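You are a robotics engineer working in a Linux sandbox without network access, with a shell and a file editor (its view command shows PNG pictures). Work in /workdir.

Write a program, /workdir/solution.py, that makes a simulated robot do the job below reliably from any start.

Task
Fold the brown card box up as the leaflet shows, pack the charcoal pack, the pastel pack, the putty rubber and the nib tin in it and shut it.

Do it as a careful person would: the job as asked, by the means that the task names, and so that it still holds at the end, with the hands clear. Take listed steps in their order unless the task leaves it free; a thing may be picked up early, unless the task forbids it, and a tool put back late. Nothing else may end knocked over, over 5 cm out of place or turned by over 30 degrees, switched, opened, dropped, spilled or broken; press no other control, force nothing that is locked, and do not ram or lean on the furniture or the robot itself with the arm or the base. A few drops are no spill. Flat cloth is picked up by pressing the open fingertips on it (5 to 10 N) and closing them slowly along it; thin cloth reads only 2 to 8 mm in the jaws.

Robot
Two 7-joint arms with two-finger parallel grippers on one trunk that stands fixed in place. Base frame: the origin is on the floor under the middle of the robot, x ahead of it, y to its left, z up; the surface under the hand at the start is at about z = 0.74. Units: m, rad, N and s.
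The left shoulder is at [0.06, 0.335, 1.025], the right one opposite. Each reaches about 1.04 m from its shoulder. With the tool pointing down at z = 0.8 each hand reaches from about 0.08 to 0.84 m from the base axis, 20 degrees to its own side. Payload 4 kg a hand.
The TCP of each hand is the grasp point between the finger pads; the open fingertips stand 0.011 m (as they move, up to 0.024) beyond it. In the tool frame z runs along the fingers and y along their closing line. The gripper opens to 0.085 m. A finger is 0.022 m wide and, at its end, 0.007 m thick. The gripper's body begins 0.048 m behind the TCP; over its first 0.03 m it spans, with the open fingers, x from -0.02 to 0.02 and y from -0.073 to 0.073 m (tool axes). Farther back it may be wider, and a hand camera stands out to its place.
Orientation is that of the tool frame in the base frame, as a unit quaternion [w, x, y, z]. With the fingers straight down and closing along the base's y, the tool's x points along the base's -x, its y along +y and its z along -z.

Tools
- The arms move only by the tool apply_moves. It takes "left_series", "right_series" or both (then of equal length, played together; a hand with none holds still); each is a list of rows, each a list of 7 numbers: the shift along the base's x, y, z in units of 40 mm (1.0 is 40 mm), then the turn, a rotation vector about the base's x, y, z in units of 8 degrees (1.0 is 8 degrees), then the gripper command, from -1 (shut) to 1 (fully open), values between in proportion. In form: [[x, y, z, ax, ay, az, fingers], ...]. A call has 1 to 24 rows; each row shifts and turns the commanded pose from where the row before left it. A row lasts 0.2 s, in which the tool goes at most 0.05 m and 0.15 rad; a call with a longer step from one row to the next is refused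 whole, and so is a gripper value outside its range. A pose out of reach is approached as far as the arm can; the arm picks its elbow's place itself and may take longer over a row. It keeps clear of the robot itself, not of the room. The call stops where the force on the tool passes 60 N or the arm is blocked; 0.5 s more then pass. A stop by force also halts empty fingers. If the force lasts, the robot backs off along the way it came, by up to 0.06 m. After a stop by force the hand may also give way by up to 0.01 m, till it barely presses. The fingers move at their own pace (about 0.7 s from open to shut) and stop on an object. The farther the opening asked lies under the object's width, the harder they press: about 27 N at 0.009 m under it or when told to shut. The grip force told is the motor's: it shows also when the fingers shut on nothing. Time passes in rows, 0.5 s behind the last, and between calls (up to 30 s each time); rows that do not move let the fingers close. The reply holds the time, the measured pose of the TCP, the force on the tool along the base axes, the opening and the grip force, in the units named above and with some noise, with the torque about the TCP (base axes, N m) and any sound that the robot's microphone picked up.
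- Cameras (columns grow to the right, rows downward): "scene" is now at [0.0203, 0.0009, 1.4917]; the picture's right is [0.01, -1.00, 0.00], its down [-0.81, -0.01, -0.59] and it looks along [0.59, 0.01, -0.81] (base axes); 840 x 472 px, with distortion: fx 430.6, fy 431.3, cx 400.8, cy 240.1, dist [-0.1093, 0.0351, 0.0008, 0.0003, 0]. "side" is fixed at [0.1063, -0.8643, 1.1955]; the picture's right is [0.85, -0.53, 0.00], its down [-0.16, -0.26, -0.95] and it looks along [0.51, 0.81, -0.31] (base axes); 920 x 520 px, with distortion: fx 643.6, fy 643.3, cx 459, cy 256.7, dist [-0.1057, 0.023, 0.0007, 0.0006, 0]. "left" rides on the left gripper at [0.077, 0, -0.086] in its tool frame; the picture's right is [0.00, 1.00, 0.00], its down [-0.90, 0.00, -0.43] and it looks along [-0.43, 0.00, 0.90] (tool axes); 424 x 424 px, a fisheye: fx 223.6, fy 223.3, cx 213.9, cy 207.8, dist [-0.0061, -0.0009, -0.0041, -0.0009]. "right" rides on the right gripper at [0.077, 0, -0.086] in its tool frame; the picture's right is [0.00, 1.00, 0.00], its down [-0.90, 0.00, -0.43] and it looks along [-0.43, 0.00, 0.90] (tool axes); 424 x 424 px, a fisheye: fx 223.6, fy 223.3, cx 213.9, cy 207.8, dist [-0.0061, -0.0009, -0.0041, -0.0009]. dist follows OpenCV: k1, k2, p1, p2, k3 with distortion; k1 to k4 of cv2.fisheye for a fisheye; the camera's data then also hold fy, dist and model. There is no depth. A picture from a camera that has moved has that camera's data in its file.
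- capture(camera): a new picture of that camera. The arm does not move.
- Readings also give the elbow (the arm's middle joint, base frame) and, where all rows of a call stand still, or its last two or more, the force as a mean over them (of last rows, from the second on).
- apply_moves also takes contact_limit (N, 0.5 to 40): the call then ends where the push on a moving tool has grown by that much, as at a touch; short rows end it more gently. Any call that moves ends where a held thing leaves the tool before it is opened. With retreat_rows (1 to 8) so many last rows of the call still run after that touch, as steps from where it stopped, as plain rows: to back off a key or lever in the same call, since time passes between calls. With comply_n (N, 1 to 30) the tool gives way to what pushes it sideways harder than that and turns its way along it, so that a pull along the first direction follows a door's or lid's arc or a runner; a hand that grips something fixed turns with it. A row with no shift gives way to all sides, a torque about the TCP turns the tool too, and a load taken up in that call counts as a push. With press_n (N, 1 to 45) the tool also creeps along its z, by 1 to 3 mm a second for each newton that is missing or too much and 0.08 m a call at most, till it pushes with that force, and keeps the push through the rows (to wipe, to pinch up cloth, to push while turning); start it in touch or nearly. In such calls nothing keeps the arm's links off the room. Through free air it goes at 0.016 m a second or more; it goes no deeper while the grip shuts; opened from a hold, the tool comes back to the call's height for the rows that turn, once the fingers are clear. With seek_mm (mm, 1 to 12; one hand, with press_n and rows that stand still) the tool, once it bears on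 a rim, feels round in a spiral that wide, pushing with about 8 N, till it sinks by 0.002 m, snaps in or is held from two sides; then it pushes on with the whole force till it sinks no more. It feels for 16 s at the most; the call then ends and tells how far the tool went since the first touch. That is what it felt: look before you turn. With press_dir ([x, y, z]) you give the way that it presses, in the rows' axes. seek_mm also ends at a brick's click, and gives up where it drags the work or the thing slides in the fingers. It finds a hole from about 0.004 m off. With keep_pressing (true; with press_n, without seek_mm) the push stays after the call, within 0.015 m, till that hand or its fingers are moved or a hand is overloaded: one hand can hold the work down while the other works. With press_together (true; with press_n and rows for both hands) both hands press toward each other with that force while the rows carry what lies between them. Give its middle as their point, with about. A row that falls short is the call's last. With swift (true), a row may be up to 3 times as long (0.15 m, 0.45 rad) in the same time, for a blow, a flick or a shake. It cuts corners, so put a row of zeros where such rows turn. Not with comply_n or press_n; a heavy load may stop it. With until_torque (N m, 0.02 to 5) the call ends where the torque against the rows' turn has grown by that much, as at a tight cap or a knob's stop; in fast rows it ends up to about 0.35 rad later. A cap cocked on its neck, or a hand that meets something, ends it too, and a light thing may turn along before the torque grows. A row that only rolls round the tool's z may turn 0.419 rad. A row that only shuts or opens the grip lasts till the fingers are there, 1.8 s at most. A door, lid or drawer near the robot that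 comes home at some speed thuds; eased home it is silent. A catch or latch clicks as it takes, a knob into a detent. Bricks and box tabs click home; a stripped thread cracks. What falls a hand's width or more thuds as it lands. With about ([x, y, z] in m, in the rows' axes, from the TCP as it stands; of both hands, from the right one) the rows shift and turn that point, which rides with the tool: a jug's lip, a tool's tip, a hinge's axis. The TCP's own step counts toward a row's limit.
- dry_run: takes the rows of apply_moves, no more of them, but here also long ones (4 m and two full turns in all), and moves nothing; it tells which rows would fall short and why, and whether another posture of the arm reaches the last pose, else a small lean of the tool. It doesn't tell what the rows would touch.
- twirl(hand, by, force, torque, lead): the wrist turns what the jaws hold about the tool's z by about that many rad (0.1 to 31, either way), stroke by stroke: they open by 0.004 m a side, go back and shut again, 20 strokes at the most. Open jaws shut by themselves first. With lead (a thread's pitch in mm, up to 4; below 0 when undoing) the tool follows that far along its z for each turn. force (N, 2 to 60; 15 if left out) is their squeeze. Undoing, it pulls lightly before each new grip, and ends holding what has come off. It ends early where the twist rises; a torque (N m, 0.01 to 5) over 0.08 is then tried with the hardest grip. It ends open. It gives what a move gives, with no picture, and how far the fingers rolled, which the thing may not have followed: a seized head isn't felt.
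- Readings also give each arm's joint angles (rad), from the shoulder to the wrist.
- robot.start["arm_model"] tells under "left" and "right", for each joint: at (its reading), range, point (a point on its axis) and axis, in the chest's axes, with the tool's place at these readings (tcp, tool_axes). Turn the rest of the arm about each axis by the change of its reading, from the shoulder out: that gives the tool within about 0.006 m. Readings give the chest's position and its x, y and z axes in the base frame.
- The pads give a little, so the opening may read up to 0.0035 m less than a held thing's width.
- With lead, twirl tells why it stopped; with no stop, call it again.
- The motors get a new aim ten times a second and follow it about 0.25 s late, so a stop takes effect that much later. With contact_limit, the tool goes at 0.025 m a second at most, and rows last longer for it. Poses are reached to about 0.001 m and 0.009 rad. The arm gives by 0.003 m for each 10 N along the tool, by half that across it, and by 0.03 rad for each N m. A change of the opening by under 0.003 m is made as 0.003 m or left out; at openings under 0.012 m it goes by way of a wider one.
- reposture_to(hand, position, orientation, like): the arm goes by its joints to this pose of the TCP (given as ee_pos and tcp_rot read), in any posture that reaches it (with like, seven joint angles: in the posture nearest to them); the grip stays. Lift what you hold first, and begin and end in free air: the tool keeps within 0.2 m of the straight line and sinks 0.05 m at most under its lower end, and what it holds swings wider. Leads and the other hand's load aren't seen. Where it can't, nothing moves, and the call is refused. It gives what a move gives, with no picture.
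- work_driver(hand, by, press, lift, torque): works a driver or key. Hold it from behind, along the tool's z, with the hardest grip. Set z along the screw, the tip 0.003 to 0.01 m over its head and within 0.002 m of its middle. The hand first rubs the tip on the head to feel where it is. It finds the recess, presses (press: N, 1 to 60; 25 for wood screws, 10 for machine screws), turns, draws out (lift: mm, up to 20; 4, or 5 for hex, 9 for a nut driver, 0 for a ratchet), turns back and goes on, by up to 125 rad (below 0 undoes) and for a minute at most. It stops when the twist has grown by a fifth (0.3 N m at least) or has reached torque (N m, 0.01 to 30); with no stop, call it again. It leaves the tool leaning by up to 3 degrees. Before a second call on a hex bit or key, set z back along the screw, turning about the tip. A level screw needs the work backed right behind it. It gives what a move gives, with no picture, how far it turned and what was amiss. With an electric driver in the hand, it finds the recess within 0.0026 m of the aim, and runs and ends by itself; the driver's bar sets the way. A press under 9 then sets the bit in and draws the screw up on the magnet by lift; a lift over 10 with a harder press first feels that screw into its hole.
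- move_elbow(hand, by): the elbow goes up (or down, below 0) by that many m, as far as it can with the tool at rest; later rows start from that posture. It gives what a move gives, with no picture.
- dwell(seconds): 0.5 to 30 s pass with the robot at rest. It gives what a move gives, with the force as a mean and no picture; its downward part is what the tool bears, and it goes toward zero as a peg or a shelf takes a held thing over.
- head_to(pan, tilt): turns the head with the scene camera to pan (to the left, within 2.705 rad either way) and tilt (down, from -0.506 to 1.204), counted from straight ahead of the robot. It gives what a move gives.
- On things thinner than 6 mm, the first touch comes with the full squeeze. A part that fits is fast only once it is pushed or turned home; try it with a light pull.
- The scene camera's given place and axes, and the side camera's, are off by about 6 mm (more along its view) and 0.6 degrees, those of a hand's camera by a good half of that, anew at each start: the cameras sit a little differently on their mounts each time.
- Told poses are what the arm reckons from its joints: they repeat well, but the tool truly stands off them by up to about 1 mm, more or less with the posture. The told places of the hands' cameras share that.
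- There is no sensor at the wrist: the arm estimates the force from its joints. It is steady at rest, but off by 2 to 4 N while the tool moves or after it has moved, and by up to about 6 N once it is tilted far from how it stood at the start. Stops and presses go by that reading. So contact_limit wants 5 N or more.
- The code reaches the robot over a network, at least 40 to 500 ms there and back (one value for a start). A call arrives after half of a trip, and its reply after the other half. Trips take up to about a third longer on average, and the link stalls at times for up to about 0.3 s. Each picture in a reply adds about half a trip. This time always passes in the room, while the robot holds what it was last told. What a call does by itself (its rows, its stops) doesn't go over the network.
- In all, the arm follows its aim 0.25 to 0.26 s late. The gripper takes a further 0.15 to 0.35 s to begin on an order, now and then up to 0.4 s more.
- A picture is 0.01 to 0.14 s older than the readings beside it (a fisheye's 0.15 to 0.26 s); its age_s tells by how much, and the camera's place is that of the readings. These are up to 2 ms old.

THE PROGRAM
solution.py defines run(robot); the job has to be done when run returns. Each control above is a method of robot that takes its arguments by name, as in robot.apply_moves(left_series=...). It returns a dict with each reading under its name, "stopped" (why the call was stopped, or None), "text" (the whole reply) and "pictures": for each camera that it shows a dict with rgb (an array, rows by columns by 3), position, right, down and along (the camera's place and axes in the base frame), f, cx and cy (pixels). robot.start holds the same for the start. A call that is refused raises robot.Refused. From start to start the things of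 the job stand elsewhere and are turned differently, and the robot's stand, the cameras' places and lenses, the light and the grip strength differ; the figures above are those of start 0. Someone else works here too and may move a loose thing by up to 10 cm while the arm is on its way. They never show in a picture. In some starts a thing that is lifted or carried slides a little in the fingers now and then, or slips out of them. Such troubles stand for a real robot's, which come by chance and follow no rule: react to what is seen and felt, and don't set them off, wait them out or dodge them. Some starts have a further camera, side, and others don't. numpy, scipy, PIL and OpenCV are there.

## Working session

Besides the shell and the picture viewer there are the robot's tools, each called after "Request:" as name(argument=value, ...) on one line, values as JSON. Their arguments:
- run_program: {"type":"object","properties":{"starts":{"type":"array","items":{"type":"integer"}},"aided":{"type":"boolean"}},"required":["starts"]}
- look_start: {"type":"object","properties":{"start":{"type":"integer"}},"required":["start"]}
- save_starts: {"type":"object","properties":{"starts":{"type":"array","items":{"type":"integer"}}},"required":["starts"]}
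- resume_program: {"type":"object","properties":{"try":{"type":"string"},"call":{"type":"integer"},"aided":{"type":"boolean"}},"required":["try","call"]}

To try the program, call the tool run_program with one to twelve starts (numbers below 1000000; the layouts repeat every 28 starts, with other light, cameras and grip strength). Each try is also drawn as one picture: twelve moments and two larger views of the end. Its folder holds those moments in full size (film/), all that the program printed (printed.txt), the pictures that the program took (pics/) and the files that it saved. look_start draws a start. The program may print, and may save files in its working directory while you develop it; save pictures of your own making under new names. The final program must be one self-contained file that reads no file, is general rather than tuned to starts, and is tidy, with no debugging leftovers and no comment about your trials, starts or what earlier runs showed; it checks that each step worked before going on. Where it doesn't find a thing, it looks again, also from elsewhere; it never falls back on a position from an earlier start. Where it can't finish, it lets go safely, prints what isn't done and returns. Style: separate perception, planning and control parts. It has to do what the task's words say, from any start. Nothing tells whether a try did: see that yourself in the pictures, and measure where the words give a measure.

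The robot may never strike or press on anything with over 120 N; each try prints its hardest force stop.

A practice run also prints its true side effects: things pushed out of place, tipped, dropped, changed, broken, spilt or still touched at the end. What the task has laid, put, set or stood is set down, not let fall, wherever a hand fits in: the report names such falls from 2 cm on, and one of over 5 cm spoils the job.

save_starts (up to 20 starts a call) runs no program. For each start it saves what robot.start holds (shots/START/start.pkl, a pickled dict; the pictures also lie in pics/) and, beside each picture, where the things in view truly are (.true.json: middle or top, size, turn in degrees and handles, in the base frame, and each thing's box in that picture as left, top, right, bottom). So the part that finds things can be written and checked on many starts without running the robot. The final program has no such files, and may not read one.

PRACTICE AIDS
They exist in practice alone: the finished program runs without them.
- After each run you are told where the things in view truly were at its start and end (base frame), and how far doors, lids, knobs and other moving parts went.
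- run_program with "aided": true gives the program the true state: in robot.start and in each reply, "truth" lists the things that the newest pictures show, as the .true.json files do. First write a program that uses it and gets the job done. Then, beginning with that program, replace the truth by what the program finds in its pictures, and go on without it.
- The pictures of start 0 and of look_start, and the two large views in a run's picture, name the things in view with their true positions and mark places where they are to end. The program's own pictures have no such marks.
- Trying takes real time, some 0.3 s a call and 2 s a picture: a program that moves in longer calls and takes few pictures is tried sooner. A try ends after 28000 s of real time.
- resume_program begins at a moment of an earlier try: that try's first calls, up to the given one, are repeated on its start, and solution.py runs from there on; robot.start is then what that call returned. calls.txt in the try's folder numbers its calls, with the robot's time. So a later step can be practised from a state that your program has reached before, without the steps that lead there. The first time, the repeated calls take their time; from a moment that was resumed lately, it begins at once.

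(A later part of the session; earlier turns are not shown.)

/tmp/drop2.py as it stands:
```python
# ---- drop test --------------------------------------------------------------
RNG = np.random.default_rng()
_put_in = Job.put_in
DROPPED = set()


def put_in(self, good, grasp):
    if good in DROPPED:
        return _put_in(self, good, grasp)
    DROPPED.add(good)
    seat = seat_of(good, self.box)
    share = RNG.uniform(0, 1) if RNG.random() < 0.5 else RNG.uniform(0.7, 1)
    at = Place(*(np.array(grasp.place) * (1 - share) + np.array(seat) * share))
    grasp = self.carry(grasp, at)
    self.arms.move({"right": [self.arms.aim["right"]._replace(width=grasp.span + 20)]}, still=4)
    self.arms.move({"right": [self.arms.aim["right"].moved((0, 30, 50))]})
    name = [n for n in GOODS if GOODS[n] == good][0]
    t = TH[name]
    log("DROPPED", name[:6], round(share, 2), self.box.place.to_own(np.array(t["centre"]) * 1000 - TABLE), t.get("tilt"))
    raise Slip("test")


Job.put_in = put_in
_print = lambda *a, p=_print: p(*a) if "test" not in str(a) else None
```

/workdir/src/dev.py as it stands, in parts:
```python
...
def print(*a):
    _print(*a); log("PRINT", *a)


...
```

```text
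truly, parts that move: brown card box left side turns from 90 (shut) to 0 (open) degrees: 0 at the start, 0 to 147 on the way, 89.4 at the end; brown card box front wall turns from 90 (shut) to 0 (open) degrees: -0 at the start, -0 to 90.7 on the way, 89.6 at the end; brown card box left front ear turns from 90 (shut) to 0 (open) degrees: -0 at the start, -29.2 to 158.3 on the way, 89.6 at the end; brown card box back wall turns from 90 (shut) to 0 (open) degrees: -0 at the start, -1 to 90.5 on the way, 87.4 at the end; brown card box left back ear turns from 90 (shut) to 0 (open) degrees: 0 at the start, -29.1 to 160.2 on the way, 89.4 at the end; brown card box wall top turns from 90 (shut) to 0 (open) degrees: -0 at the start, -0 to 80.5 on the way, 76.5 at the end; brown card box inner wall turns from 90 (shut) to 0 (open) degrees: -0 at the start, -0 to 127.1 on the way, 102.4 at the end; brown card box right side turns from 90 (shut) to 0 (open) degrees: 0 at the start, 0 to 144.6 on the way, 89.4 at the end
Trying to pack the pastel pack: it slipped out of the fingers.
Trying to pack the pastel pack: the right hand closed and missed it.
Trying to pack the pastel pack: it slipped out of the fingers.
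Trying to pack the putty rubber: it slipped out of the fingers.
Trying to pack the putty rubber: it slipped out of the fingers.
Trying to pack the nib tin: the right hand closed and missed it.
Trying to pack the nib tin: the right hand closed and missed it.
Trying to pack the nib tin: the right hand closed and missed it.
Trying to pack the nib tin: the right hand closed and missed it.
DONE 1045 2557

start 12: the program ran to its end; ended at 2727 s after 991 calls; force stops 0; side effects: cb pastels was dropped, not set down; cb charcoal was dropped, not set down; charcoal pack was let fall 6 cm into its place; pastel pack was let fall 7 cm into its place; picture: runs/051_start12/film.png
truly, at the start (base frame, m): brown card box middle [0.55, 0.276, 0.741], turned -110.0 degrees; charcoal pack middle [0.334, -0.063, 0.757], turned 72.0 degrees; brown card box inside top [0.552, 0.276, 0.743], turned -110.0 degrees; pastel pack middle [0.4, -0.088, 0.757], turned 70.0 degrees; putty rubber middle [0.465, -0.113, 0.756], turned 68.0 degrees; nib tin middle [0.53, -0.139, 0.757], turned 69.0 degrees; goods board middle [0.435, -0.102, 0.744], turned 69.0 degrees; brown card box front wall middle [0.456, 0.31, 0.741], turned to -0.0 degrees (shut 90.0, open 0.0); box leaflet middle [0.732, -0.255, 0.873], turned -89.0 degrees; brown card box wall top middle [0.431, 0.319, 0.741], turned to -0.0 degrees (shut 90.0, open 0.0); brown card box inner wall middle [0.406, 0.328, 0.741], turned to 0.0 degrees (shut 90.0, open 0.0); brown card box right front ear middle [0.415, 0.203, 0.741], turned to -0.0 degrees (shut 90.0, open 0.0); brown card box left front ear middle [0.493, 0.419, 0.741], turned to -0.0 degrees (shut 90.0, open 0.0); brown card box right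 side middle [0.511, 0.168, 0.741], turned to 0.0 degrees (shut 90.0, open 0.0); brown card box left side middle [0.59, 0.384, 0.741], turned to 0.0 degrees (shut 90.0, open 0.0); brown card box back wall middle [0.645, 0.242, 0.741], turned to -0.0 degrees (shut 90.0, open 0.0)
truly, at the end (base frame, m): brown card box middle [0.479, 0.117, 0.741], turned -11.0 degrees; charcoal pack middle [0.479, 0.12, 0.752], turned 79.0 degrees; brown card box inside top [0.479, 0.119, 0.743], turned -11.0 degrees; pastel pack middle [0.523, 0.109, 0.752], turned 70.0 degrees; putty rubber middle [0.523, 0.088, 0.769], turned -100.0 degrees; nib tin middle [0.533, 0.133, 0.77], turned 9.0 degrees; brown card box left back ear middle [0.428, 0.202, 0.765], turned to 89.5 degrees (shut 90.0, open 0.0); brown card box back wall middle [0.493, 0.194, 0.765], turned to 87.5 degrees (shut 90.0, open 0.0); goods board middle [0.435, -0.102, 0.744], turned 69.0 degrees; brown card box left lid wing middle [0.396, 0.138, 0.767], turned to 95.5 degrees (shut 90.0, open 0.0); brown card box left side middle [0.389, 0.135, 0.765], turned to 89.7 degrees (shut 90.0, open 0.0); brown card box right back ear middle [0.556, 0.177, 0.765], turned to 89.6 degrees (shut 90.0, open 0.0); brown card box lid middle [0.48, 0.124, 0.785], turned to 95.1 degrees (shut 90.0, open 0.0); box leaflet middle [0.732, -0.255, 0.873], turned -89.0 degrees; brown card box right lid wing middle [0.564, 0.106, 0.767], turned to 93.4 degrees (shut 90.0, open 0.0); brown card box right side middle [0.569, 0.1, 0.765], turned to 89.7 degrees (shut 90.0, open 0.0)
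truly, parts that move: brown card box front wall turns from 90 (shut) to 0 (open) degrees: -0 at the start, -0 to 90.7 on the way, 89.5 at the end; brown card box wall top turns from 90 (shut) to 0 (open) degrees: -0 at the start, -0 to 84.8 on the way, 80.6 at the end; brown card box inner wall turns from 90 (shut) to 0 (open) degrees: 0 at the start, 0 to 125.1 on the way, 98.4 at the end; brown card box right front ear turns from 90 (shut) to 0 (open) degrees: -0 at the start, -22.8 to 158 on the way, 89.6 at the end; brown card box left front ear turns from 90 (shut) to 0 (open) degrees: -0 at the start, -22.3 to 158.1 on the way, 89.6 at the end; brown card box right side turns from 90 (shut) to 0 (open) degrees: 0 at the start, 0 to 144.3 on the way, 89.7 at the end; brown card box left side turns from 90 (shut) to 0 (open) degrees: 0 at the start, 0 to 144.1 on the way, 89.7 at the end; brown card box back wall turns from 90 (shut) to 0 (open) degrees: -0 at the start, -1 to 90.7 on the way, 87.5 at the end
Trying to pack the pastel pack: the right hand is 67 mm off its aim and feels 1 N.
Trying to pack the pastel pack: the right hand closed and missed it.
Trying to pack the putty rubber: the right hand is 61 mm off its aim and feels 2 N.
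DONE 991 2628
```

```bash
cd /workdir
for s in 6; do echo "#### $s"; sed -n '/^# pack/,$p' runs/051_start$s/log.txt | grep -v "held\|glance\|force on the tool changed" | cut -c1-190 | sed -n 40,130p; done
```

```text
#### 6
look 424 [472.9 130.   -0.6]   err [ 0.  -1.1 -0.2] {} 
find 425 1 charcoal pack [467.5 130.   90. ] (array([-4.5, -3. ]), 1, [0.743, 0.761])
== pack the pastel pack 425 1205
find 426 1 pastel pack [475. -95. 100.] (array([-5.,  2.]), -2, [0.748, 0.766])
below pastel pack [481.2 -97.5 100. ] (array([ 1.2, -0.5]), -2, [0.748, 0.766])
below putty rubber [ 411.2 -110.   100. ] (array([-0.8,  0. ]), 0, [0.748, 0.765])
below nib tin [ 341.2 -123.8    0. ] (array([-1.8, -0.8]), 79, [0.748, 0.766])
   feel 431 8.8 [ 0.8 -0.2  3.1]
   grasp [481.2 -97.5 -80. ] [42.  20.   0.   8.8]
   432  r [  10.1 -225.7   18. ] w62 F[ 0.7 -0.2 -0.9]  
   433  r [  11.  -225.5   13.8] w42 F[-0.5 -1.2 -2.2]  
   434  r [  11.2 -225.8   70.9] w42 F[-0.4  0.5 -2.7]  
   435  r [-32.8 -63.   70.2] w42 F[ 1.1 -2.6 -1. ]  
   MOVED 436 apply_moves pastel pack [ -2.  13. -24.] -13
DROPPED pastel 0.71 [-35.2 -50.4  49. ] 33
PRINT Trying to pack the pastel pack: test.
look 443 [472.9 130.   -0.6]   err [ 0.  -1.6 -0. ] {} 
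examine 461 [439.9  96.5] 1.16 pastel pack [436.7  79.8  79.1] (array([-0.3,  0.8]), -1, [0.758, 0.819]) [76.6 42.8 78. ] tilt 32 33
find 461 0 pastel pack [436.7  79.8  79.1] (array([-0.3,  0.8]), -1, [0.758, 0.819])
below charcoal pack [473.  132.3  90. ] (array([ 1. , -0.7]), 1, [0.743, 0.761])
below pastel pack [436.7  73.6  85. ] (array([-0.3, -5.4]), 5, [0.758, 0.819])
   feel 467 21.5 [-0.7 -0.1  1.2]
   grasp [ 436.7   79.8 -100.9] [42.  20.   0.  21.5]
   468  r [-35.8 -48.7  29.3] w61 F[ 0.8 -1.9 -0.7]  
   469  r [-35.9 -48.5  26. ] w43 F[ 0.7 -2.1 -0.6]  
   470  r [-35.9 -49.6  82.8] w43 F[ 0.8  0.3 -2.8]  
   rest [670 120 -90] [ 42.   20.  -32.3  21.5]
   472  r [120.3 -23.3  80.2] w43 F[1.1 0.3 0. ]  
PRINT Trying to pack the pastel pack: the right hand is 39 mm off its aim and feels 2 N.
   MOVED 473 apply_moves pastel pack [  0. -15. -93.] 1
look 479 [470.1 129.3  -1.5]   err [ 0.6 -1.   0.1] {} 
examine 497 [436.7  79.8] 0.55 pastel pack [569.4  79.8 -15.7] (array([-23.6,  -8.2]), 75, [0.74, 0.758]) [73.3 45.1 94.8] tilt 49 0
examine 514 [587.5  85. ] 1.08 pastel pack [592.3  85.7 -88.3] (array([-0.7, -2.3]), 3, [0.74, 0.758]) [80.4 42.8 47. ] tilt 44 0
find 514 0 pastel pack [592.3  85.7 -88.3] (array([-0.7, -2.3]), 3, [0.74, 0.758])
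below charcoal pack [483.6 133.2  85. ] (array([12.6,  1.2]), -4, [0.743, 0.761])
below pastel pack [593.6  90.7  90. ] (array([0.6, 2.7]), 1, [0.74, 0.758])
   feel 519 47.2 [-1.4  0.6  2.5]
   grasp [592.3  85.7 -88.3] [42.  20.   0.  47.2]
   520  r [122.4 -39.6  55.8] w62 F[ 0.9  0.3 -2.5]  
   522  r [122.4 -39.6  55.6] w62 F[ 0.9  0.3 -2.5]  
PRINT Trying to pack the pastel pack: the right hand closed and missed it.
look 528 [471.8 128.9  -1. ]   err [ 0.3 -1.2  0.1] {} 
examine 546 [592.3  85.7] 1.04 pastel pack [593.4  85.8  89.9] (array([ 0.4, -2.2]), 1, [0.74, 0.758]) [80.7 42.1 48. ] tilt 46 0
find 546 0 pastel pack [593.4  85.8  89.9] (array([ 0.4, -2.2]), 1, [0.74, 0.758])
below charcoal pack [484.7 133.3  90. ] (array([12.7,  1.3]), 1, [0.743, 0.761])
below pastel pack [593.4  90.8  90. ] (array([0.4, 2.8]), 1, [0.74, 0.758])
   feel 552 3.8 [ 0.4 -0.8  1.9]
   grasp [593.4  85.8 -90.1] [42.  20.   0.   3.8]
   553  r [122.1 -39.7  12.1] w62 F[ 0.  -0.8  0. ]  
   554  r [121.8 -39.7   9. ] w45 F[ 1.  -1.7  0.2]  
   555  r [121.1 -39.7  68.8] w45 F[-1.  -1.2 -2.7]  
   rest [ 490 -270  -90] [42.  20.   3.9  3.8]
   556  r [  23.5 -396.7   69.2] w45 F[ 0.6 -0.5 -0.4]  
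   557  r [  23.9 -396.6   69.2] w45 F[ 0.5  0.9 -2.1]  
   feel 558 13.1 [-0.3 -2.1 -0.3]
   559  r [  24.1 -397.5   14.1] w50 F[ 0.2 -0.9  0.1] BW=43 
   560  r [  24.1 -397.3  112. ] w50 F[-1.5 -0.4 -0.2]  
look 571 [ 376.4 -226.6    0.3]   err [-0.9 -5.2 -1.5] {} 
examine 589 [ 490 -270] 0.95 pastel pack [ 492.7 -266.4  -90. ] (array([1.7, 0.6]), 0, [0.74, 0.758]) [78.2 43.5 22.6] tilt 5 0
find 589 0 pastel pack [ 492.7 -266.4  -90. ] (array([1.7, 0.6]), 0, [0.74, 0.758])
   MOVED 591 apply_moves brown card box [ -17. -266.   -6.] 0
   MOVED 591 apply_moves charcoal pack [ -17. -252.   -6.] 0
   592 fly l [  2.8  67.2 133.2] w45 F[-0.8 -1.7 -0.6] BW=41 [ 0.6  1.  -1.1  1.2  0.8  1.4 -1.6]
PRINT Trying to pack the pastel pack: the left hand is 71 mm off its aim and feels 5 N.
look 603 [ 358.8 -493.4    0.2]   err [-4.1  9.  -0.3] {} 
examine 621 [ 492.7 -266.4] 1.28 pastel pack [ 489.7 -267.2   89.6] (array([-1.3, -0.2]), 0, [0.74, 0.758]) [78.1 42.  18.7] tilt 0 0
find 621 0 pastel pack [ 489.7 -267.2   89.6] (array([-1.3, -0.2]), 0, [0.74, 0.758])
   MOVED 623 apply_moves brown card box [ 24. -78.   0.] 11
   MOVED 623 apply_moves charcoal pack [ 20. -74.   0.] 10
   624 fly l [-51.3 268.1 142.4] w44 F[ 0.3 -3.1  0. ]  [ 0.8  1.  -1.   1.1  0.8  1.4 -0.3]
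PRINT Trying to pack the pastel pack: the left hand is 137 mm off its aim and feels 2 N.
look 635 [ 383.1 -570.6   10.8]   err [-28.5  86.2 -10.8] {} 
PRINT Not done: the box is no longer recognised.
```

View /workdir/runs/051_start6/film.png

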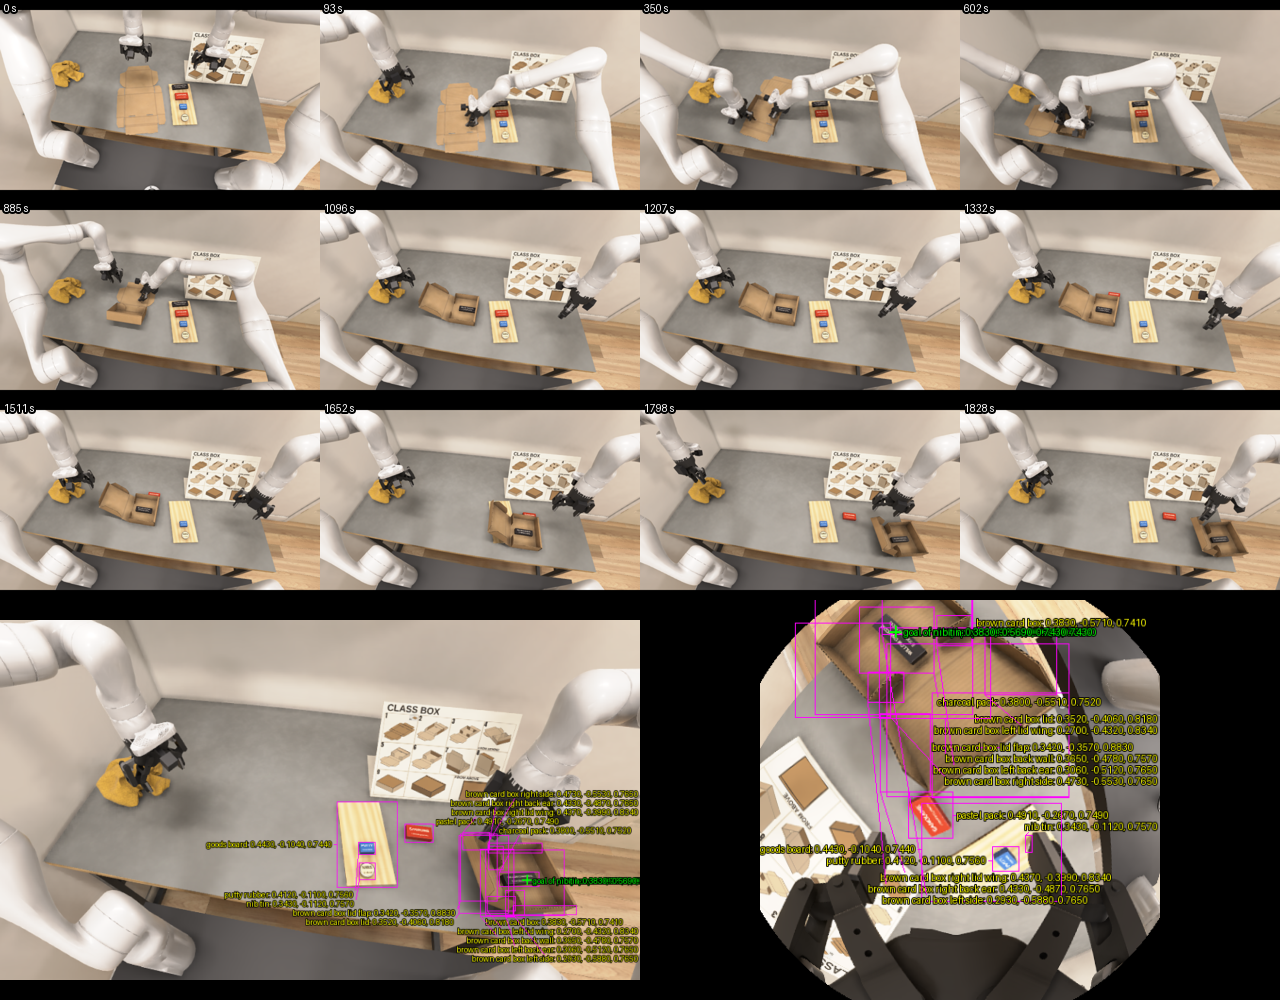

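```bash
cd /workdir && for s in 0 1 2 3 5 6 7 8 9 10 11 12; do echo "#### $s"; sed -n '/^# pack/,$p' runs/051_start$s/log.txt | python3 -c "
import sys,re
out=[];on=False
for l in sys.stdin:
    l=l.strip()
    if l.startswith('== pack') or l.startswith('== shut'):
        if out: print(' | '.join(out))
        out=[]
    elif l.startswith('DROPPED'): out=[re.sub(r'\s+',' ',l[8:])]
    elif not out: continue
    elif l.startswith('examine'):
        m=re.search(r'\] (\d\.\d+) .*array\(\[(.*?)\]\), (-?\d+), .*\) \[(.*?)\] tilt (\d+) (\w+)',l); out.append('ex %s e(%s) t%s/%s'%(m[1],re.sub(r'\s+','',m[2]),m[5],m[6]))
    elif l.startswith('grasp'): out.append('g'+re.sub(r'\s+',' ',l.split('] ')[1]))
    elif l.startswith('rest'): out.append(re.sub(r'\s+',' ',l)[:22]+'..'+l.split()[-2])
    elif l.startswith('PRINT') and 'test' not in l: out.append(l.split(': ')[-1][:42].upper())
if out: print(' | '.join(out))
"; done
```

```text
#### 0
charco 0.76 [ 48.6 -43.7 41. ] 37 | ex 1.24 e(-0.4,2.6) t37/37 | g[30. 20. 0. 8.2] | rest [670 60 -90] [ 30..-36.2 | ex 0.99 e(-0.5,2.5) t0/0 | g[ 30. 20. -20. 4.3]
pastel 0.93 [-37.7 -15.3 12. ] 0 | ex 1.22 e(-0.4,1.5) t1/0 | g[42. 10. 0. 21.4] | THE RIGHT HAND CLOSED AND MISSED IT. | ex 1.22 e(-0.7,1.2) t1/0
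putty 0.93 [ 49.8 -38.4 11. ] 0 | ex 0.98 e(0.7,2.5) t2/0 | g[32. 20. 0. 15.8] | THE RIGHT HAND CLOSED AND MISSED IT. | ex 0.96 e(-0.1,2.9) t5/0
nib ti 0.89 [34.5 49.1 12. ] 180 | ex 0.91 e(-0.7,0.5) t42/180 | g[43. 20. 0. 3.9] | rest [ 520 -330 0] [43..25. | ex 0.88 e(-0.6,1.8) t0/180 | g[43. 20. 0. 0.6] | ex 0.95 e(-0.5,1.9) t6/180
#### 1
charco 0.92 [ 10.9 -15.4 12. ] 0 | ex 1.14 e(0.9,1.6) t10/0 | g[30. 20. 0. 3.3]
pastel 0.8 [-27.1 -45.2 47. ] 29 | ex 1.16 e(0.1,-0.) t29/29 | g[42. 20. 0. 20.9] | rest [610 150 -90] [ 4..-28.6 | THE RIGHT HAND IS 9 MM OFF ITS AIM AND FEE | ex 0.4 e(-49.7,1.7) t74/0 | ex 1.33 e(0.1,1.6) t1/0 | g[ 42. 20. -20. 21.] | THE RIGHT HAND CLOSED AND MISSED IT. | ex 1.15 e(-1.6,1.5) t5/0 | g[ 42. 20. -20. 4.6]
putty 0.82 [ 39.9 -29. 11. ] 180 | ex 1.2 e(0.7,0.2) t11/180 | g[32. 20. 0. 21.1] | THE RIGHT HAND CLOSED AND MISSED IT. | ex 1.19 e(1.2,1.2) t9/180
nib ti 0.78 [ 32.2 -43. 30. ] 2 | ex 1.14 e(0.4,0.5) t31/2 | g[43. 20. 0. 21.4] | rest [610 150 -90] [ 4..-31.4 | ex 1.08 e(0.1,2.4) t4/0 | g[ 43. 20. -20. 4.3]
#### 2
charco 0.16 [ 17.9 -450.2 25. ] 18 | ex 1.11 e(0.2,0.7) t16/18 | g[30. 20. 0. 8.8]
pastel 0.94 [-41.8 -26.1 12. ] 0 | ex 1.2 e(-0.2,0.5) t6/0 | g[42. 10. 0. 22.] | THE RIGHT HAND CLOSED AND MISSED IT. | ex 1.07 e(2.,-0.6) t12/0 | g[42. 10. 0. 22.] | THE RIGHT HAND CLOSED AND MISSED IT. | ex 1.02 e(2.2,-1.2) t16/0 | g[42. 10. 0. 21.8] | THE RIGHT HAND CLOSED AND MISSED IT. | ex 1.05 e(2.3,-1.2) t15/0 | g[42. 10. 0. 21.8] | THE RIGHT HAND CLOSED AND MISSED IT. | ex 1.05 e(2.4,-1.5) t12/0 | g[42. 10. 0. 21.8] | THE RIGHT HAND CLOSED AND MISSED IT. | ex 1.07 e(2.4,-1.5) t15/0 | COULD NOT PACK THE PASTEL PACK.
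#### 3
charco 0.64 [ 18.3 -140. 9. ] 0 | ex 1.21 e(0.2,-0.1) t2/0 | g[30. 20. 0. 0.7]
pastel 0.64 [ -32.4 -123. 9. ] 0 | ex 1.13 e(-0.4,-1.1) t3/0 | g[42. 20. 0. 1.] | IT SLIPPED OUT OF THE FINGERS. | ex 1.18 e(0.,-0.3) t4/0 | g[42. 20. 0. 0.9]
putty 0.83 [ 31.2 -43.3 26. ] 132 | ex 1.09 e(-0.9,0.3) t49/132 | g[32. 20. 0. 21.7] | rest [610 -90 -90] [32..25. | ex 1.25 e(-1.6,1.3) t1/163 | g[32. 20. 0. 0.7] | ex 1.28 e(-1.5,-0.8) t2/180
nib ti 0.73 [ 6.5 -47.4 24. ] 56 | ex 0.9 e(-1.8,-0.6) t60/56 | g[43. 20. 0. 21.8] | IT SLIPPED OUT OF THE FINGERS. | ex 0.86 e(-1.8,-1.) t53/54 | g[43. 20. 0. 21.9] | rest [ 520 -90 -135] [..25. | ex 1.06 e(-2.2,0.) t10/0 | g[43. 20. 0. 1.]
#### 5
charco 0.76 [-32.6 -33.8 39. ] 33 | ex 1.24 e(-0.4,-0.7) t33/33 | g[30. 20. 0. 4.5] | rest [310 60 -90] [ 30..-29.8 | ex 1.01 e(-0.5,-0.1) t1/0 | g[30. 20. 0. 1.1]
pastel 0.3 [-101.4 -164.2 17. ] 0 | ex 1.19 e(0.5,0.) t2/0 | g[42. 20. 0. 8.9]
putty 0.73 [ -37.5 -119. 8. ] 180 | ex 1.13 e(-0.3,-0.1) t2/180 | g[ 32. 20. -20. 4.9] | THE RIGHT HAND CLOSED AND MISSED IT. | ex 1.24 e(-0.6,-0.7) t2/180 | g[32. 20. 0. 1.] | ex 1.27 e(-0.6,-1.1) t1/180
nib ti 0.81 [ 24.6 -44.9 30. ] 2 | ex 1.09 e(-0.2,-2.3) t33/2 | g[43. 20. 0. 22.2] | rest [ 550 -90 -135] [..-1.2 | ex 1.07 e(-2.3,0.8) t9/0 | g[43. 20. 0. 1.1]
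#### 6
charco 0.9 [ 7.4 -15.9 12. ] 0 | ex 1.2 e(-0.6,0.7) t4/0 | g[30. 20. 0. 4.]
pastel 0.71 [-35.2 -50.4 49. ] 33 | ex 1.16 e(-0.3,0.8) t32/33 | g[42. 20. 0. 21.5] | rest [670 120 -90] [ 4..-32.3 | THE RIGHT HAND IS 39 MM OFF ITS AIM AND FE | ex 0.55 e(-23.6,-8.2) t49/0 | ex 1.08 e(-0.7,-2.3) t44/0 | g[42. 20. 0. 47.2] | THE RIGHT HAND CLOSED AND MISSED IT. | ex 1.04 e(0.4,-2.2) t46/0 | g[42. 20. 0. 3.8] | rest [ 490 -270 -90] [..3.9 | ex 0.95 e(1.7,0.6) t5/0 | THE LEFT HAND IS 71 MM OFF ITS AIM AND FEE | ex 1.28 e(-1.3,-0.2) t0/0 | THE LEFT HAND IS 137 MM OFF ITS AIM AND FE | THE BOX IS NO LONGER RECOGNISED.
#### 7
charco 0.9 [ 16.6 -50.2 45. ] 43 | ex 1.22 e(-0.9,0.6) t44/43 | g[30. 20. 0. 3.5] | rest [460 -30 -90] [ 3..-43.5 | ex 1.27 e(-0.1,0.3) t2/0 | g[30. 20. 0. 0.7]
pastel 0.55 [ 21.8 -225.4 9. ] 0 | ex 1.29 e(1.,0.6) t1/0 | g[42. 20. 0. 0.7]
putty 0.69 [ 63. -162.6 16. ] 90 | ex 1.22 e(-0.3,1.2) t88/90 | g[42. 20. 0. 0.6] | rest [340 -30 0] [ 42...-45. | ex 1.26 e(10.6,0.8) t1/135 | g[32. 20. 0. 0.9]
nib ti 0.99 [49.1 24.1 12. ] 0 | ex 1.19 e(0.,1.2) t28/0 | g[43. 20. 0. 20.] | THE RIGHT HAND CLOSED AND MISSED IT. | ex 1.2 e(-0.3,0.7) t30/0
#### 8
charco 0.28 [ -88.9 -329.7 9. ] 0 | ex 1.05 e(1.6,-1.9) t1/0 | g[30. 20. 0. 1.]
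pastel 0.3 [ -48.8 -326.8 9. ] 0 | ex 1.22 e(0.9,-1.1) t2/0 | g[42. 20. 0. 0.4]
putty 0.76 [ 10.9 -96.3 16. ] 146 | ex 1.06 e(0.7,-0.3) t36/146 | g[ 42. 20. -20. 4.5] | rest [340 -30 -90] [42..15.6 | ex 1.22 e(0.7,0.1) t1/180 | g[32. 20. 0. 0.6] | ex 1.29 e(0.9,0.3) t4/180
nib ti 0.33 [ 79.6 -313.6 9. ] 0 | ex 1.05 e(-0.4,-0.9) t0/0 | g[43. 20. 0. 0.6]
#### 9
charco 0.96 [ 4.6 -2.4 12. ] 0 | ex 1.25 e(0.,-0.4) t2/0 | g[30. 20. 0. 4.4]
pastel 0.05 [ 73.3 -187.8 17. ] 0 | ex 1.13 e(0.2,-1.2) t4/0 | g[42. 20. 0. 9.5]
putty 0.28 [ 53.5 -196.7 16. ] 0 | ex 1.26 e(0.,-0.2) t4/0 | g[32. 20. 0. 9.5]
nib ti 0.75 [ 42.2 -58. 24. ] 88 | ex 0.74 e(-0.6,-2.2) t82/88 | ex 0.54 e(117.,-177.2) t8/88 | ex 0.89 e(-0.3,0.7) t88/88 | g[43. 20. 0. 50.6] | THE RIGHT HAND CLOSED AND MISSED IT. | ex 0.78 e(7.9,32.8) t84/88 | ex 0.72 e(-71.1,-260.6) t72/88 | ex 0.86 e(-1.,0.) t85/88 | g[43. 20. 0. 52.5] | THE RIGHT HAND CLOSED AND MISSED IT. | ex 0.77 e(-1.1,-0.7) t90/88 | ex 0.78 e(-0.,0.5) t82/88 | ex 0.87 e(-0.6,-0.3) t86/88 | g[43. 20. 0. 52.4] | THE RIGHT HAND CLOSED AND MISSED IT. | ex 0.76 e(8.4,33.) t85/88 | ex 0.7 e(-71.,-260.9) t70/88 | ex 0.85 e(-0.,0.2) t86/88 | g[43. 20. 0. 50.8] | THE RIGHT HAND CLOSED AND MISSED IT. | ex 0.73 e(13.6,34.5) t75/88 | ex 0.68 e(-70.9,-258.8) t74/88 | ex 0.82 e(-0.6,0.2) t87/88 | g[43. 20. 0. 52.5] | THE RIGHT HAND CLOSED AND MISSED IT. | ex 0.79 e(0.,0.4) t86/88 | ex 0.54 e(118.4,-174.7) t7/88 | ex 0.82 e(-1.2,1.5) t86/88 | COULD NOT PACK THE NIB TIN.
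#### 10
charco 0.77 [-23. -29.6 37. ] 31 | ex 1.22 e(0.7,0.1) t31/31 | g[30. 20. 0. 3.8] | rest [610 -30 -90] [ 3..-30.2 | ex 1.34 e(0.8,0.) t1/0 | g[30. 20. 0. 0.8]
pastel 0.75 [-53.1 -49.4 40. ] 50 | ex 1.2 e(0.7,0.4) t50/50 | g[42. 20. 0. 43.] | rest [580 -60 -90] [ 4..-45. | ex 1.32 e(0.5,-0.2) t1/0 | g[42. 20. 0. 0.9] | THE RIGHT HAND CLOSED AND MISSED IT. | ex 1.29 e(0.3,-0.4) t1/0 | g[42. 20. 0. 0.6]
putty 0.97 [ 44.4 -32.8 11. ] 0 | ex 1.12 e(1.8,0.9) t9/0 | g[32. 20. 0. 21.5] | THE RIGHT HAND CLOSED AND MISSED IT. | ex 1.01 e(-0.6,-0.) t5/0
nib ti 0.18 [ 4.2 -281.1 17. ] 0 | ex 0.94 e(-1.8,-1.) t27/0 | g[43. 20. 0. 8.5] | rest [580 -90 -90] [43..-4.3 | ex 1.05 e(-0.3,-0.2) t7/0 | g[43. 20. 0. 0.9]
#### 11
charco 0.85 [ 8. -46.7 43. ] 41 | ex 1.23 e(0.7,0.7) t41/41 | g[30. 20. 0. 4.3] | rest [430 -30 -90] [ 3..-40.5 | ex 1.2 e(1.5,-1.) t2/0 | g[30. 20. 0. 0.9]
putty 0.39 [ 116.8 -223.9 16. ] 90 | ex 1.21 e(0.9,0.1) t88/90 | g[42. 20. 0. 1.1] | rest [430 -30 -45] [ 4..-45. | IT SLIPPED OUT OF THE FINGERS. | ex 1.22 e(0.3,0.9) t89/90 | g[42. 20. 0. 1.2] | rest [580 0 -90] [ 42...-45. | IT SLIPPED OUT OF THE FINGERS. | ex 1.25 e(1.2,-0.1) t1/180 | g[32. 20. 0. 3.3] | ex 1.29 e(0.5,0.4) t2/180
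nib ti 0.84 [ 70.9 -32.5 25. ] 115 | ex 0.71 e(-18.8,54.9) t56/115 | ex 0.72 e(-26.9,56.5) t86/115 | ex 0.87 e(0.7,0.3) t65/115 | g[43. 20. 0. 47.2] | THE RIGHT HAND CLOSED AND MISSED IT. | ex 0.84 e(-2.6,1.8) t78/115 | g[43. 20. 0. 46.9] | THE RIGHT HAND CLOSED AND MISSED IT. | ex 0.73 e(-7.9,4.3) t77/115 | ex 0.81 e(0.5,-0.8) t64/115 | g[43. 20. 0. 52.3] | THE RIGHT HAND CLOSED AND MISSED IT. | ex 0.75 e(-7.4,5.4) t77/115 | ex 0.85 e(-2.7,1.2) t80/115 | g[43. 20. 0. 46.8] | THE RIGHT HAND CLOSED AND MISSED IT. | ex 0.71 e(-19.9,57.1) t43/115 | ex 0.83 e(-3.1,1.4) t81/115
#### 12
charco 0.92 [ -9.4 -12.2 12. ] 0 | ex 1.23 e(0.3,1.) t2/0 | g[30. 20. 0. 3.6]
pastel 0.8 [-45.8 -34.7 34. ] 38 | ex 1.26 e(-0.5,0.3) t40/38 | g[42. 20. 0. 21.] | rest [ 700 120 -135] [..21. | THE RIGHT HAND IS 67 MM OFF ITS AIM AND FE | ex 1.2 e(-0.7,-0.7) t2/180 | g[42. 10. 0. 21.4] | THE RIGHT HAND CLOSED AND MISSED IT. | ex 1.21 e(-0.1,-0.2) t3/180
putty 0.81 [ 40.4 -49.6 24. ] 90 | ex 1.04 e(-1.7,-1.5) t89/90 | g[32. 20. 0. 21.6] | rest [ 700 120 -135] [..-45. | THE RIGHT HAND IS 61 MM OFF ITS AIM AND FE | ex 1.05 e(-2.,-1.5) t1/0 | g[ 32. 20. -20. 4.5]
nib ti 0.2 [ 94.9 -189.7 17. ] 0 | ex 1.01 e(-3.2,-1.6) t36/0 | g[43. 20. 0. 8.7] | rest [ 460 -300 -45] [..1.2 | ex 1.12 e(-1.5,0.9) t3/0 | g[43. 20. 0. 0.8]
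```

```bash
cd /workdir && sed -n '/^# shut/,$p' runs/051_start0/log.txt | cut -c1-200; echo; echo "real slips:"; for s in 3 11; do echo "## $s"; grep -n -B7 -A1 "slipped" runs/051_start$s/log.txt | grep -v "force on the tool changed" | cut -c1-170; done; grep -h "PRINT" runs/051_start*/log.txt | grep -v "pack the\|DONE" 
```

```text
# shut 768
== shut the lid 768 2196
   770 fly r [  -0.5 -113.7  103.9] w50 F[-0.6 -1.8  0.7]  [-0.3  0.9 -1.1  2.   0.9  0.3  0.2]
glance 772 [484.  108.8 -10.6]   err [-2.6  1.6  0.4] {} 
   773  r [  0.2 -88.1  34.9] w50 F[-0.8 -0.6  0.7]  
   775 fly l [  0.1 277.6 169.5] w0 F[ 0.5 -1.5 -0.7]  [-0.9  0.9 -1.1  1.5  0.5  1.3 -0.1]
glance 777 [484.  108.8 -10.7]   err [-1.1 -1.5  0.5] {} 
   778  l [ -0.5 277.4  89.1] w0 F[ 0.1 -1.6 -0.2]  
   779  l [ -0.7  25.5 147. ] w0 F[-1.4 -1.  -1.5]  
   780  l [ -1.3  11.7 131.1] w0 F[-1.9 -2.  -1.6]  
   781  l [-1.   9.5 92.5] w0 F[-0.8 -3.4 -1.1]  
   782  l [-0.5 39.  82.8] w68 F[-1.2 -4.5 -0.8]  
   783  l [-0.3 57.7 52.4] w68 F[-1.8 -3.  -2.7]  
   784  l [-0.6 52.7 54.9] w57 F[-1.  -1.4 -0.6]  
   785  r [ -0.1 -85.   88. ] w50 F[-0.2 -0.6 -1.6]  
   786  r [  0.2 -65.6  76.7] w50 F[-0.   0.1 -1.3]  
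   787  l [-0.7 51.1 51.1] w57 F[-0.9 -1.2  0.2] r [ -0.2 -69.7  53.1] w50 F[ 0.5 -0.7 -0.7]  
   788  r [  -0.3 -121.1   86.9] w50 F[-1.8  0.2 -0.8]  
   789  l [-0.4 50.9 47.8] w57 F[-0.4 -0.2 -2.2]  
   790  r [ -0.8 -60.5  84.1] w50 F[-0.7  0.2  0.2]  
   ! 791 stopped in row 8 (right hand): the force on the tool changed by as much as was asked; the commanded pose now lies on the row's line, as far along as the tool got 
   791  r [  0.5 -59.8  56.8] w50 F[-1.1 -2.4  4. ]  
PRINT Trying to shut the lid: stopped in row 8 (right hand): the force on the tool changed by as much as was asked; the commanded pose now lies on the row's line, as far along as the tool got.
look 798 [483.9 108.9 -10.7]   err [-0.4  1.   0.4] {'BW': (9, 8), 'LID': (-1, 0)} 
   800 fly r [  -0.5 -113.6  103.6] w50 F[-1.2  0.2  0.8]  [-0.3  0.9 -1.1  2.   0.9  0.3  0.2]
glance 802 [484.  109.1 -10.7]   err [-0.4  0.7  0.5] {} 
   803  r [  0.3 -87.7  34.4] w50 F[-1.1  2.   0.5]  
   805 fly l [ -0.1 309.3  86.4] w0 F[-1.5 -1.4  0.2]  [-0.9  1.  -1.   1.5  0.6  1.1 -0. ]
glance 807 [484.1 109.4 -10.6]   err [-0.9 -1.9  0.4] {} 
   808  l [ -0.  310.3   7.1] w0 F[-0.1 -1.  -1.7]  
   809  l [ -0.1  26.8 147.3] w0 F[-2.6 -0.8 -0.9] LID=29 
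   810  l [ -0.5  12.6 131.8] w0 F[-1.1 -1.6  0.4] LID=40 
   811  l [ 0.2 11.1 92.9] w0 F[-1.5 -2.1  0.5] BW=91 LID=58 
   812  l [-0.1 40.4 83.1] w68 F[-1.5 -3.3  0.8]  
   813  l [ 0.  58.9 52.7] w69 F[-1.6 -2.   2.3] LID=67 
   814  l [ 0.  54.3 55. ] w58 F[-2.1  1.9 -1.9]  
   815  r [  0.3 -84.4  87.4] w50 F[ 1.2 -0.1  0.1]  
   816  r [  0.6 -66.9  76.6] w50 F[-1.3 -3.5  0.4] BW=87 LID=71 LF=109 
   817  l [-0.1 54.2 51. ] w57 F[-0.1  1.4  0.1] r [  0.5 -70.1  53.2] w50 F[-0.5 -3.1  1.1] LID=81 
   818  r [  -1.1 -120.4   86.5] w50 F[ 1.5 -0.5  0.1] LID=83 LF=92 LBE=90 
   819  l [-0.  52.1 49.4] w57 F[-4.1 -0.5  2.7] LID=85 RBE=89 
   820  r [ -0.9 -59.3  84.5] w50 F[-0.   0.2  1.9]  
   822  r [ -0.3 -59.5  49. ] w50 F[-0.8 -0.5 10.6] LID=95 LF=84 
   823  l [ -0.3 112.2 138.8] w56 F[-0.5 -2.  -0.8] r [ -0.3 -59.5  49. ] w50 F[-1.  -0.6 10.4]  
   824  r [ -0.4 -59.7  69.3] w50 F[-1.9  0.1 -0.5]  
look 831 [483.  102.4 -10.4]   err [-1.   1.2  0.6] {'BW': (88, 87), 'LID': (95, 95)} 
PRINT DONE 831 2285

real slips:
## 3
300-   grasp [ 429.6   -8.1 -114.1] [42. 20.  0.  1.]
301-      held 461 1192.4 past [ 1.5 -0.4 18. ] [0.74, 0.758] 0
302-   461  r [ -32.3 -124.1    9.5] w62 F[ 0.3 -2.1  0. ]  
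303-      held 462 1195.2 past [ 1.2 -0.4 18.2] [0.74, 0.758] 19
304-   462  r [ -32.3 -123.8    5.7] w42 F[-0.1 -2.   0.8]  
305-   ! 463 stopped in row 4 (right hand): the held thing left the tool; the commanded pose is now the measured one 
306-   463  r [ -33.  -123.8   53.7] w36 F[-2.3 -2.   0.2]  
307:PRINT Trying to pack the pastel pack: it slipped out of the fingers.
308-look 469 [484.1 108.8 -10.2]   err [ 0.3 -0.8 -0.2] {} 
--
438-   grasp [478.5  67.3 -99.9] [43.  20.   0.  21.8]
439-      held 668 1666.0 nib  [-7.5  1.6 24.7] [0.736, 0.793] 0
440-   668  r [  4.8 -40.   31.2] w62 F[-1.4  0.  -0.4]  
441-      held 669 1668.6 nib  [-8.1 -0.1 24.6] [0.736, 0.793] 18
442-   669  r [  4.5 -39.7  27.1] w42 F[-1.3 -0.2  0.3]  
443-   ! 670 stopped in row 4 (right hand): the held thing left the tool; the commanded pose is now the measured one 
444-   670  r [  4.5 -40.3  82. ] w37 F[-2.2 -0.9  1.2]  
445:PRINT Trying to pack the nib tin: it slipped out of the fingers.
446-look 676 [481.9 108.8 -10.6]   err [-0.1 -1.  -0.3] {} 
## 11
304-   grasp [ 552.5 -192.5  -80. ] [42.  20.   0.   9.2]
305-      held 464 1226.8 past [ 0.9 -2.2 18.5] [0.748, 0.766] 0
306-   464  r [ 134.2 -351.9   18.1] w62 F[ 2.3  0.2 -1. ]  
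307-      held 465 1229.4 past [ 0.4 -0.2 18.7] [0.748, 0.766] 18
308-   465  r [ 134.2 -351.8   14.2] w42 F[ 2.5  0.4 -1.1]  
309-   ! 466 stopped in row 4 (right hand): the held thing left the tool; the commanded pose is now the measured one 
310-   466  r [ 134.1 -351.6   67.9] w36 F[ 1.3  0.8 -0.3]  
311:PRINT Trying to pack the pastel pack: it slipped out of the fingers.
312-look 472 [422.8 160.8  -0.6]   err [-0.   0.  -0.1] {} 
--
336-      held 529 1371.2 past [ 0.9 -0.5 19. ] [0.748, 0.766] 18
337-   529  r [ 105.4 -345.4   14.5] w42 F[ 0.3 -0.9  0.3]  
338-      held 530 1372.5 past [ 1.  -0.2 18.5] [0.805, 0.823] 19
339-   530  r [ 105.1 -345.6   71. ] w42 F[ 1.7  0.5 -1.5]  
340-   MOVED 531 apply_moves pastel pack [-67. 158. -65.] -6
341-   ! 531 stopped in row 11 (right hand): the held thing left the tool; the commanded pose is now the measured one 
342-   531  r [  37.5 -192.3   70.4] w36 F[2.3 1.4 1.3]  
343:PRINT Trying to pack the pastel pack: it slipped out of the fingers.
344-look 537 [422.8 160.8  -0.6]   err [-0.  -0.2 -0.1] {} 
--
406-   623  r [ 116.9 -225.2    5.5] w40 F[ 2.3  0.1 -0.4]  
407-      held 624 1581.4 putt [ 1.3 -0.3 11.7] [0.803, 0.835] 13
408-   624  r [ 117.1 -225.4   68.9] w40 F[ 0.9  1.9 -1. ]  
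409-   rest [430 -30 -45] [ 42.   20.  -45.    1.1]
410-   MOVED 625 apply_moves putty rubber [-107.   37.  -63.] -14
411-   ! 625 stopped in row 11 (right hand): the held thing left the tool; the commanded pose is now the measured one 
412-   625  r [  10.3 -191.1   68.5] w36 F[ 3.3  1.7 -0.1]  
413:PRINT Trying to pack the putty rubber: it slipped out of the fingers.
414-look 631 [421.6 160.5  -0.8]   err [-0.1  0.3 -0. ] {} 
--
429-   rest [580   0 -90] [ 42.   20.  -45.    1.2]
430-      held 659 1664.0 putt [-0.  -0.4 10.1] [0.804, 0.836] 13
431-   659  r [ 160.3 -160.3   68.3] w40 F[ 1.4  0.9 -1.8]  
432-      held 660 1667.1 putt [ 0.2 -1.2 10. ] [0.799, 0.834] 12
433-   660  r [ 160.2 -160.1   68.6] w40 F[ 1.7  3.  -2. ]  
434-   MOVED 661 apply_moves putty rubber [  2. -73. -69.] 4
435-   ! 661 stopped in row 9 (right hand): the held thing left the tool; the commanded pose is now the measured one 
436:PRINT Trying to pack the putty rubber: it slipped out of the fingers.
437-look 667 [421.6 160.5  -0.8]   err [0.1 0.2 0. ] {} 
PRINT Trying to shut the lid: stopped in row 8 (right hand): the force on the tool changed by as much as was asked; the commanded pose now lies on the row's line, as far along as the tool got.
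PRINT Not done: the box is no longer recognised.
```

```bash
cd /workdir && for s in 0 1 2 3 5 7 8 9 10 11 12; do echo "## $s: $(sed -n '/^# pack/,/^# shut/p' runs/051_start$s/log.txt | grep -o "BW=[0-9]*" | tr '\n' ' ')"; done; sed -n '/^# pack/,/^# shut/p' runs/051_start0/log.txt | grep -v "held\|force on the tool changed" | grep -B14 -A3 "BW=[0-9]\b\|BW=1[0-9]\b" | cut -c1-170 | head -60
```

```text
## 0: BW=38 BW=36 BW=8 
## 1: 
## 2: 
## 3: 
## 5: 
## 7: 
## 8: 
## 9: 
## 10: 
## 11: 
## 12: 
   604  r [   6.9 -278.1   17.8] w63 F[-0.3  0.3 -0.7]  
   605  r [   7.  -277.7   13.8] w42 F[ 0.8 -0.7 -1.1]  
   606  r [   6.8 -278.2   70. ] w42 F[-1.2 -0.6 -0.5]  
   607  r [45.  -3.  70.2] w42 F[-0.4  0.7 -0.9]  
   MOVED 608 apply_moves nib tin [ -1.  56. -62.] -91
DROPPED nib ti 0.89 [34.5 49.1 12. ] 180
PRINT Trying to pack the nib tin: test.
look 615 [483.2 108.8 -10.7]   err [-0.8  1.3  0.5] {} RBE=91
examine 633 [525.8 129. ] 0.91 nib tin [524.3 152.5  19.9] (array([-0.7,  0.5]), 48, [0.743, 0.761]) [42.9 42.6 41.9] tilt 42 180
find 633 0 nib tin [524.3 152.5  19.9] (array([-0.7,  0.5]), 48, [0.743, 0.761])
below charcoal pack [481.8 113.8  80. ] (array([-0.2,  2.8]), -1, [0.743, 0.761])
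below putty rubber [523.1  66.3  95. ] (array([-1.9,  3.3]), -1, [0.743, 0.76])
   feel 639 3.9 [-1.  -0.6  3.2]
   grasp [524.3 152.5  19.9] [43.  20.   0.   3.9]
   640  r [32.6 47.  11.7] w63 F[-0.9  0.9 -1.8] BW=8 
   641  r [32.9 47.2  8.1] w42 F[-0.6  0.2 -1.7]  
   642  r [33.3 46.8 69.6] w42 F[-0.1 -0.1 -2. ]  
   rest [ 520 -330    0] [43.  20.  25.   3.9]
```

```bash
cd /workdir
cat /tmp/v2.py; cat rec.py; ls -la runs/051_start0/records.pkl; df -h /workdir | tail -1
```

```text
import os; os.environ["OMP_NUM_THREADS"]="1"
import sys,time; sys.path.insert(0,'/workdir')
from rec import *
rng=np.random.default_rng(1)
for run in sys.argv[1:]:
  for r in records(run,['fallen']):
    t=r.pics[-1].things[r.name]; c=np.array(t['centre'])*1000-TABLE
    site=Site(r.pics[0],r.prior); t0=time.time()
    s,lie=fit_good(r.pics,site,GOODS[r.name],c[:2]+rng.uniform(-60,60,2))
    print(r.run,r.i,r.name[:6],round(s,2),np.array(lie.place[:2])-c[:2],'yaw',round(wrap(lie.place.yaw,180)),round(wrap(t['yaw'],180)),np.array(lie[1:4]),round(t['foot_top_z'][1]*1000-740),'tilt',round(np.degrees(np.arccos(lie.normal[2]))),t.get('tilt'),round(time.time()-t0,1),
      'others',[round(fit_good(r.pics,site,g,c[:2])[0],2) for n,g in GOODS.items() if np.linalg.norm(np.array(r.pics[-1].things[n]['centre'][:2])*1000-c[:2])>170])
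"""Load dev records: for r in records(run): r.kind, r.pics, r.prior, r.truth"""
import sys,pickle,glob; sys.path.insert(0,'/workdir')
from lib import *
from types import SimpleNamespace as NS
np.set_printoptions(suppress=True,precision=1,linewidth=200)
def mkbox(t): return t and Box(Place(*t[0]),*t[1:])
def mkpic(d):
    p=Picture(d['camera'],{**d['shot'],'rgb':cv2.imdecode(d['shot']['rgb'],1)},d['balls'],d['mount']); p.balance(d['grey']); p.truth=mkbox(d['truth']); p.things=d['things']; p.call=d['call']; return p
def records(run,kinds=None):
    for f in sorted(glob.glob(f'/workdir/runs/{run}*/records.pkl')):
        for i,r in enumerate(pickle.load(open(f,'rb'))):
            if kinds and r['kind'] not in kinds or not r['pictures']: continue
            pics=[mkpic(d) for d in r['pictures']]
            yield NS(**{**r,'pics':pics,'prior':mkbox(r['prior']),'truth':pics[-1].truth,'run':f.split('/')[-2],'i':i})
def crop(p,box,size=420,draw=(),pts=None):
    px=p.project(box.place.to_table(box.rim_points()) if pts is None else pts); lo,hi=px.min(0)-12,px.max(0)+12
    s=size/max(hi-lo); M=np.array([[s,0,-lo[0]*s],[0,s,-lo[1]*s]])
    im=cv2.warpAffine(np.clip(p.rgb[...,::-1],0,255).astype(np.uint8),M,(size,size),flags=cv2.INTER_CUBIC)
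    for b,c in zip(draw,((0,255,0),(255,0,255))):
        for q in (p.project(Edges(p,b).points)-lo)*s: cv2.circle(im,(int(q[0]*16),int(q[1]*16)),16,c,-1,cv2.LINE_AA,4)
    return im
def records_of(run,i):
    r=pickle.load(open(f'/workdir/runs/{run}/records.pkl','rb'))[i]
    pics=[mkpic(d) for d in r['pictures']]
    yield NS(**{**r,'pics':pics,'prior':mkbox(r['prior']),'truth':pics[-1].truth,'run':run,'i':i})
-rw-r--r-- 1 agent agent 73399369 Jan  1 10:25 runs/051_start0/records.pkl
/dev/vda        252G  6.9G   75G   9% /
```

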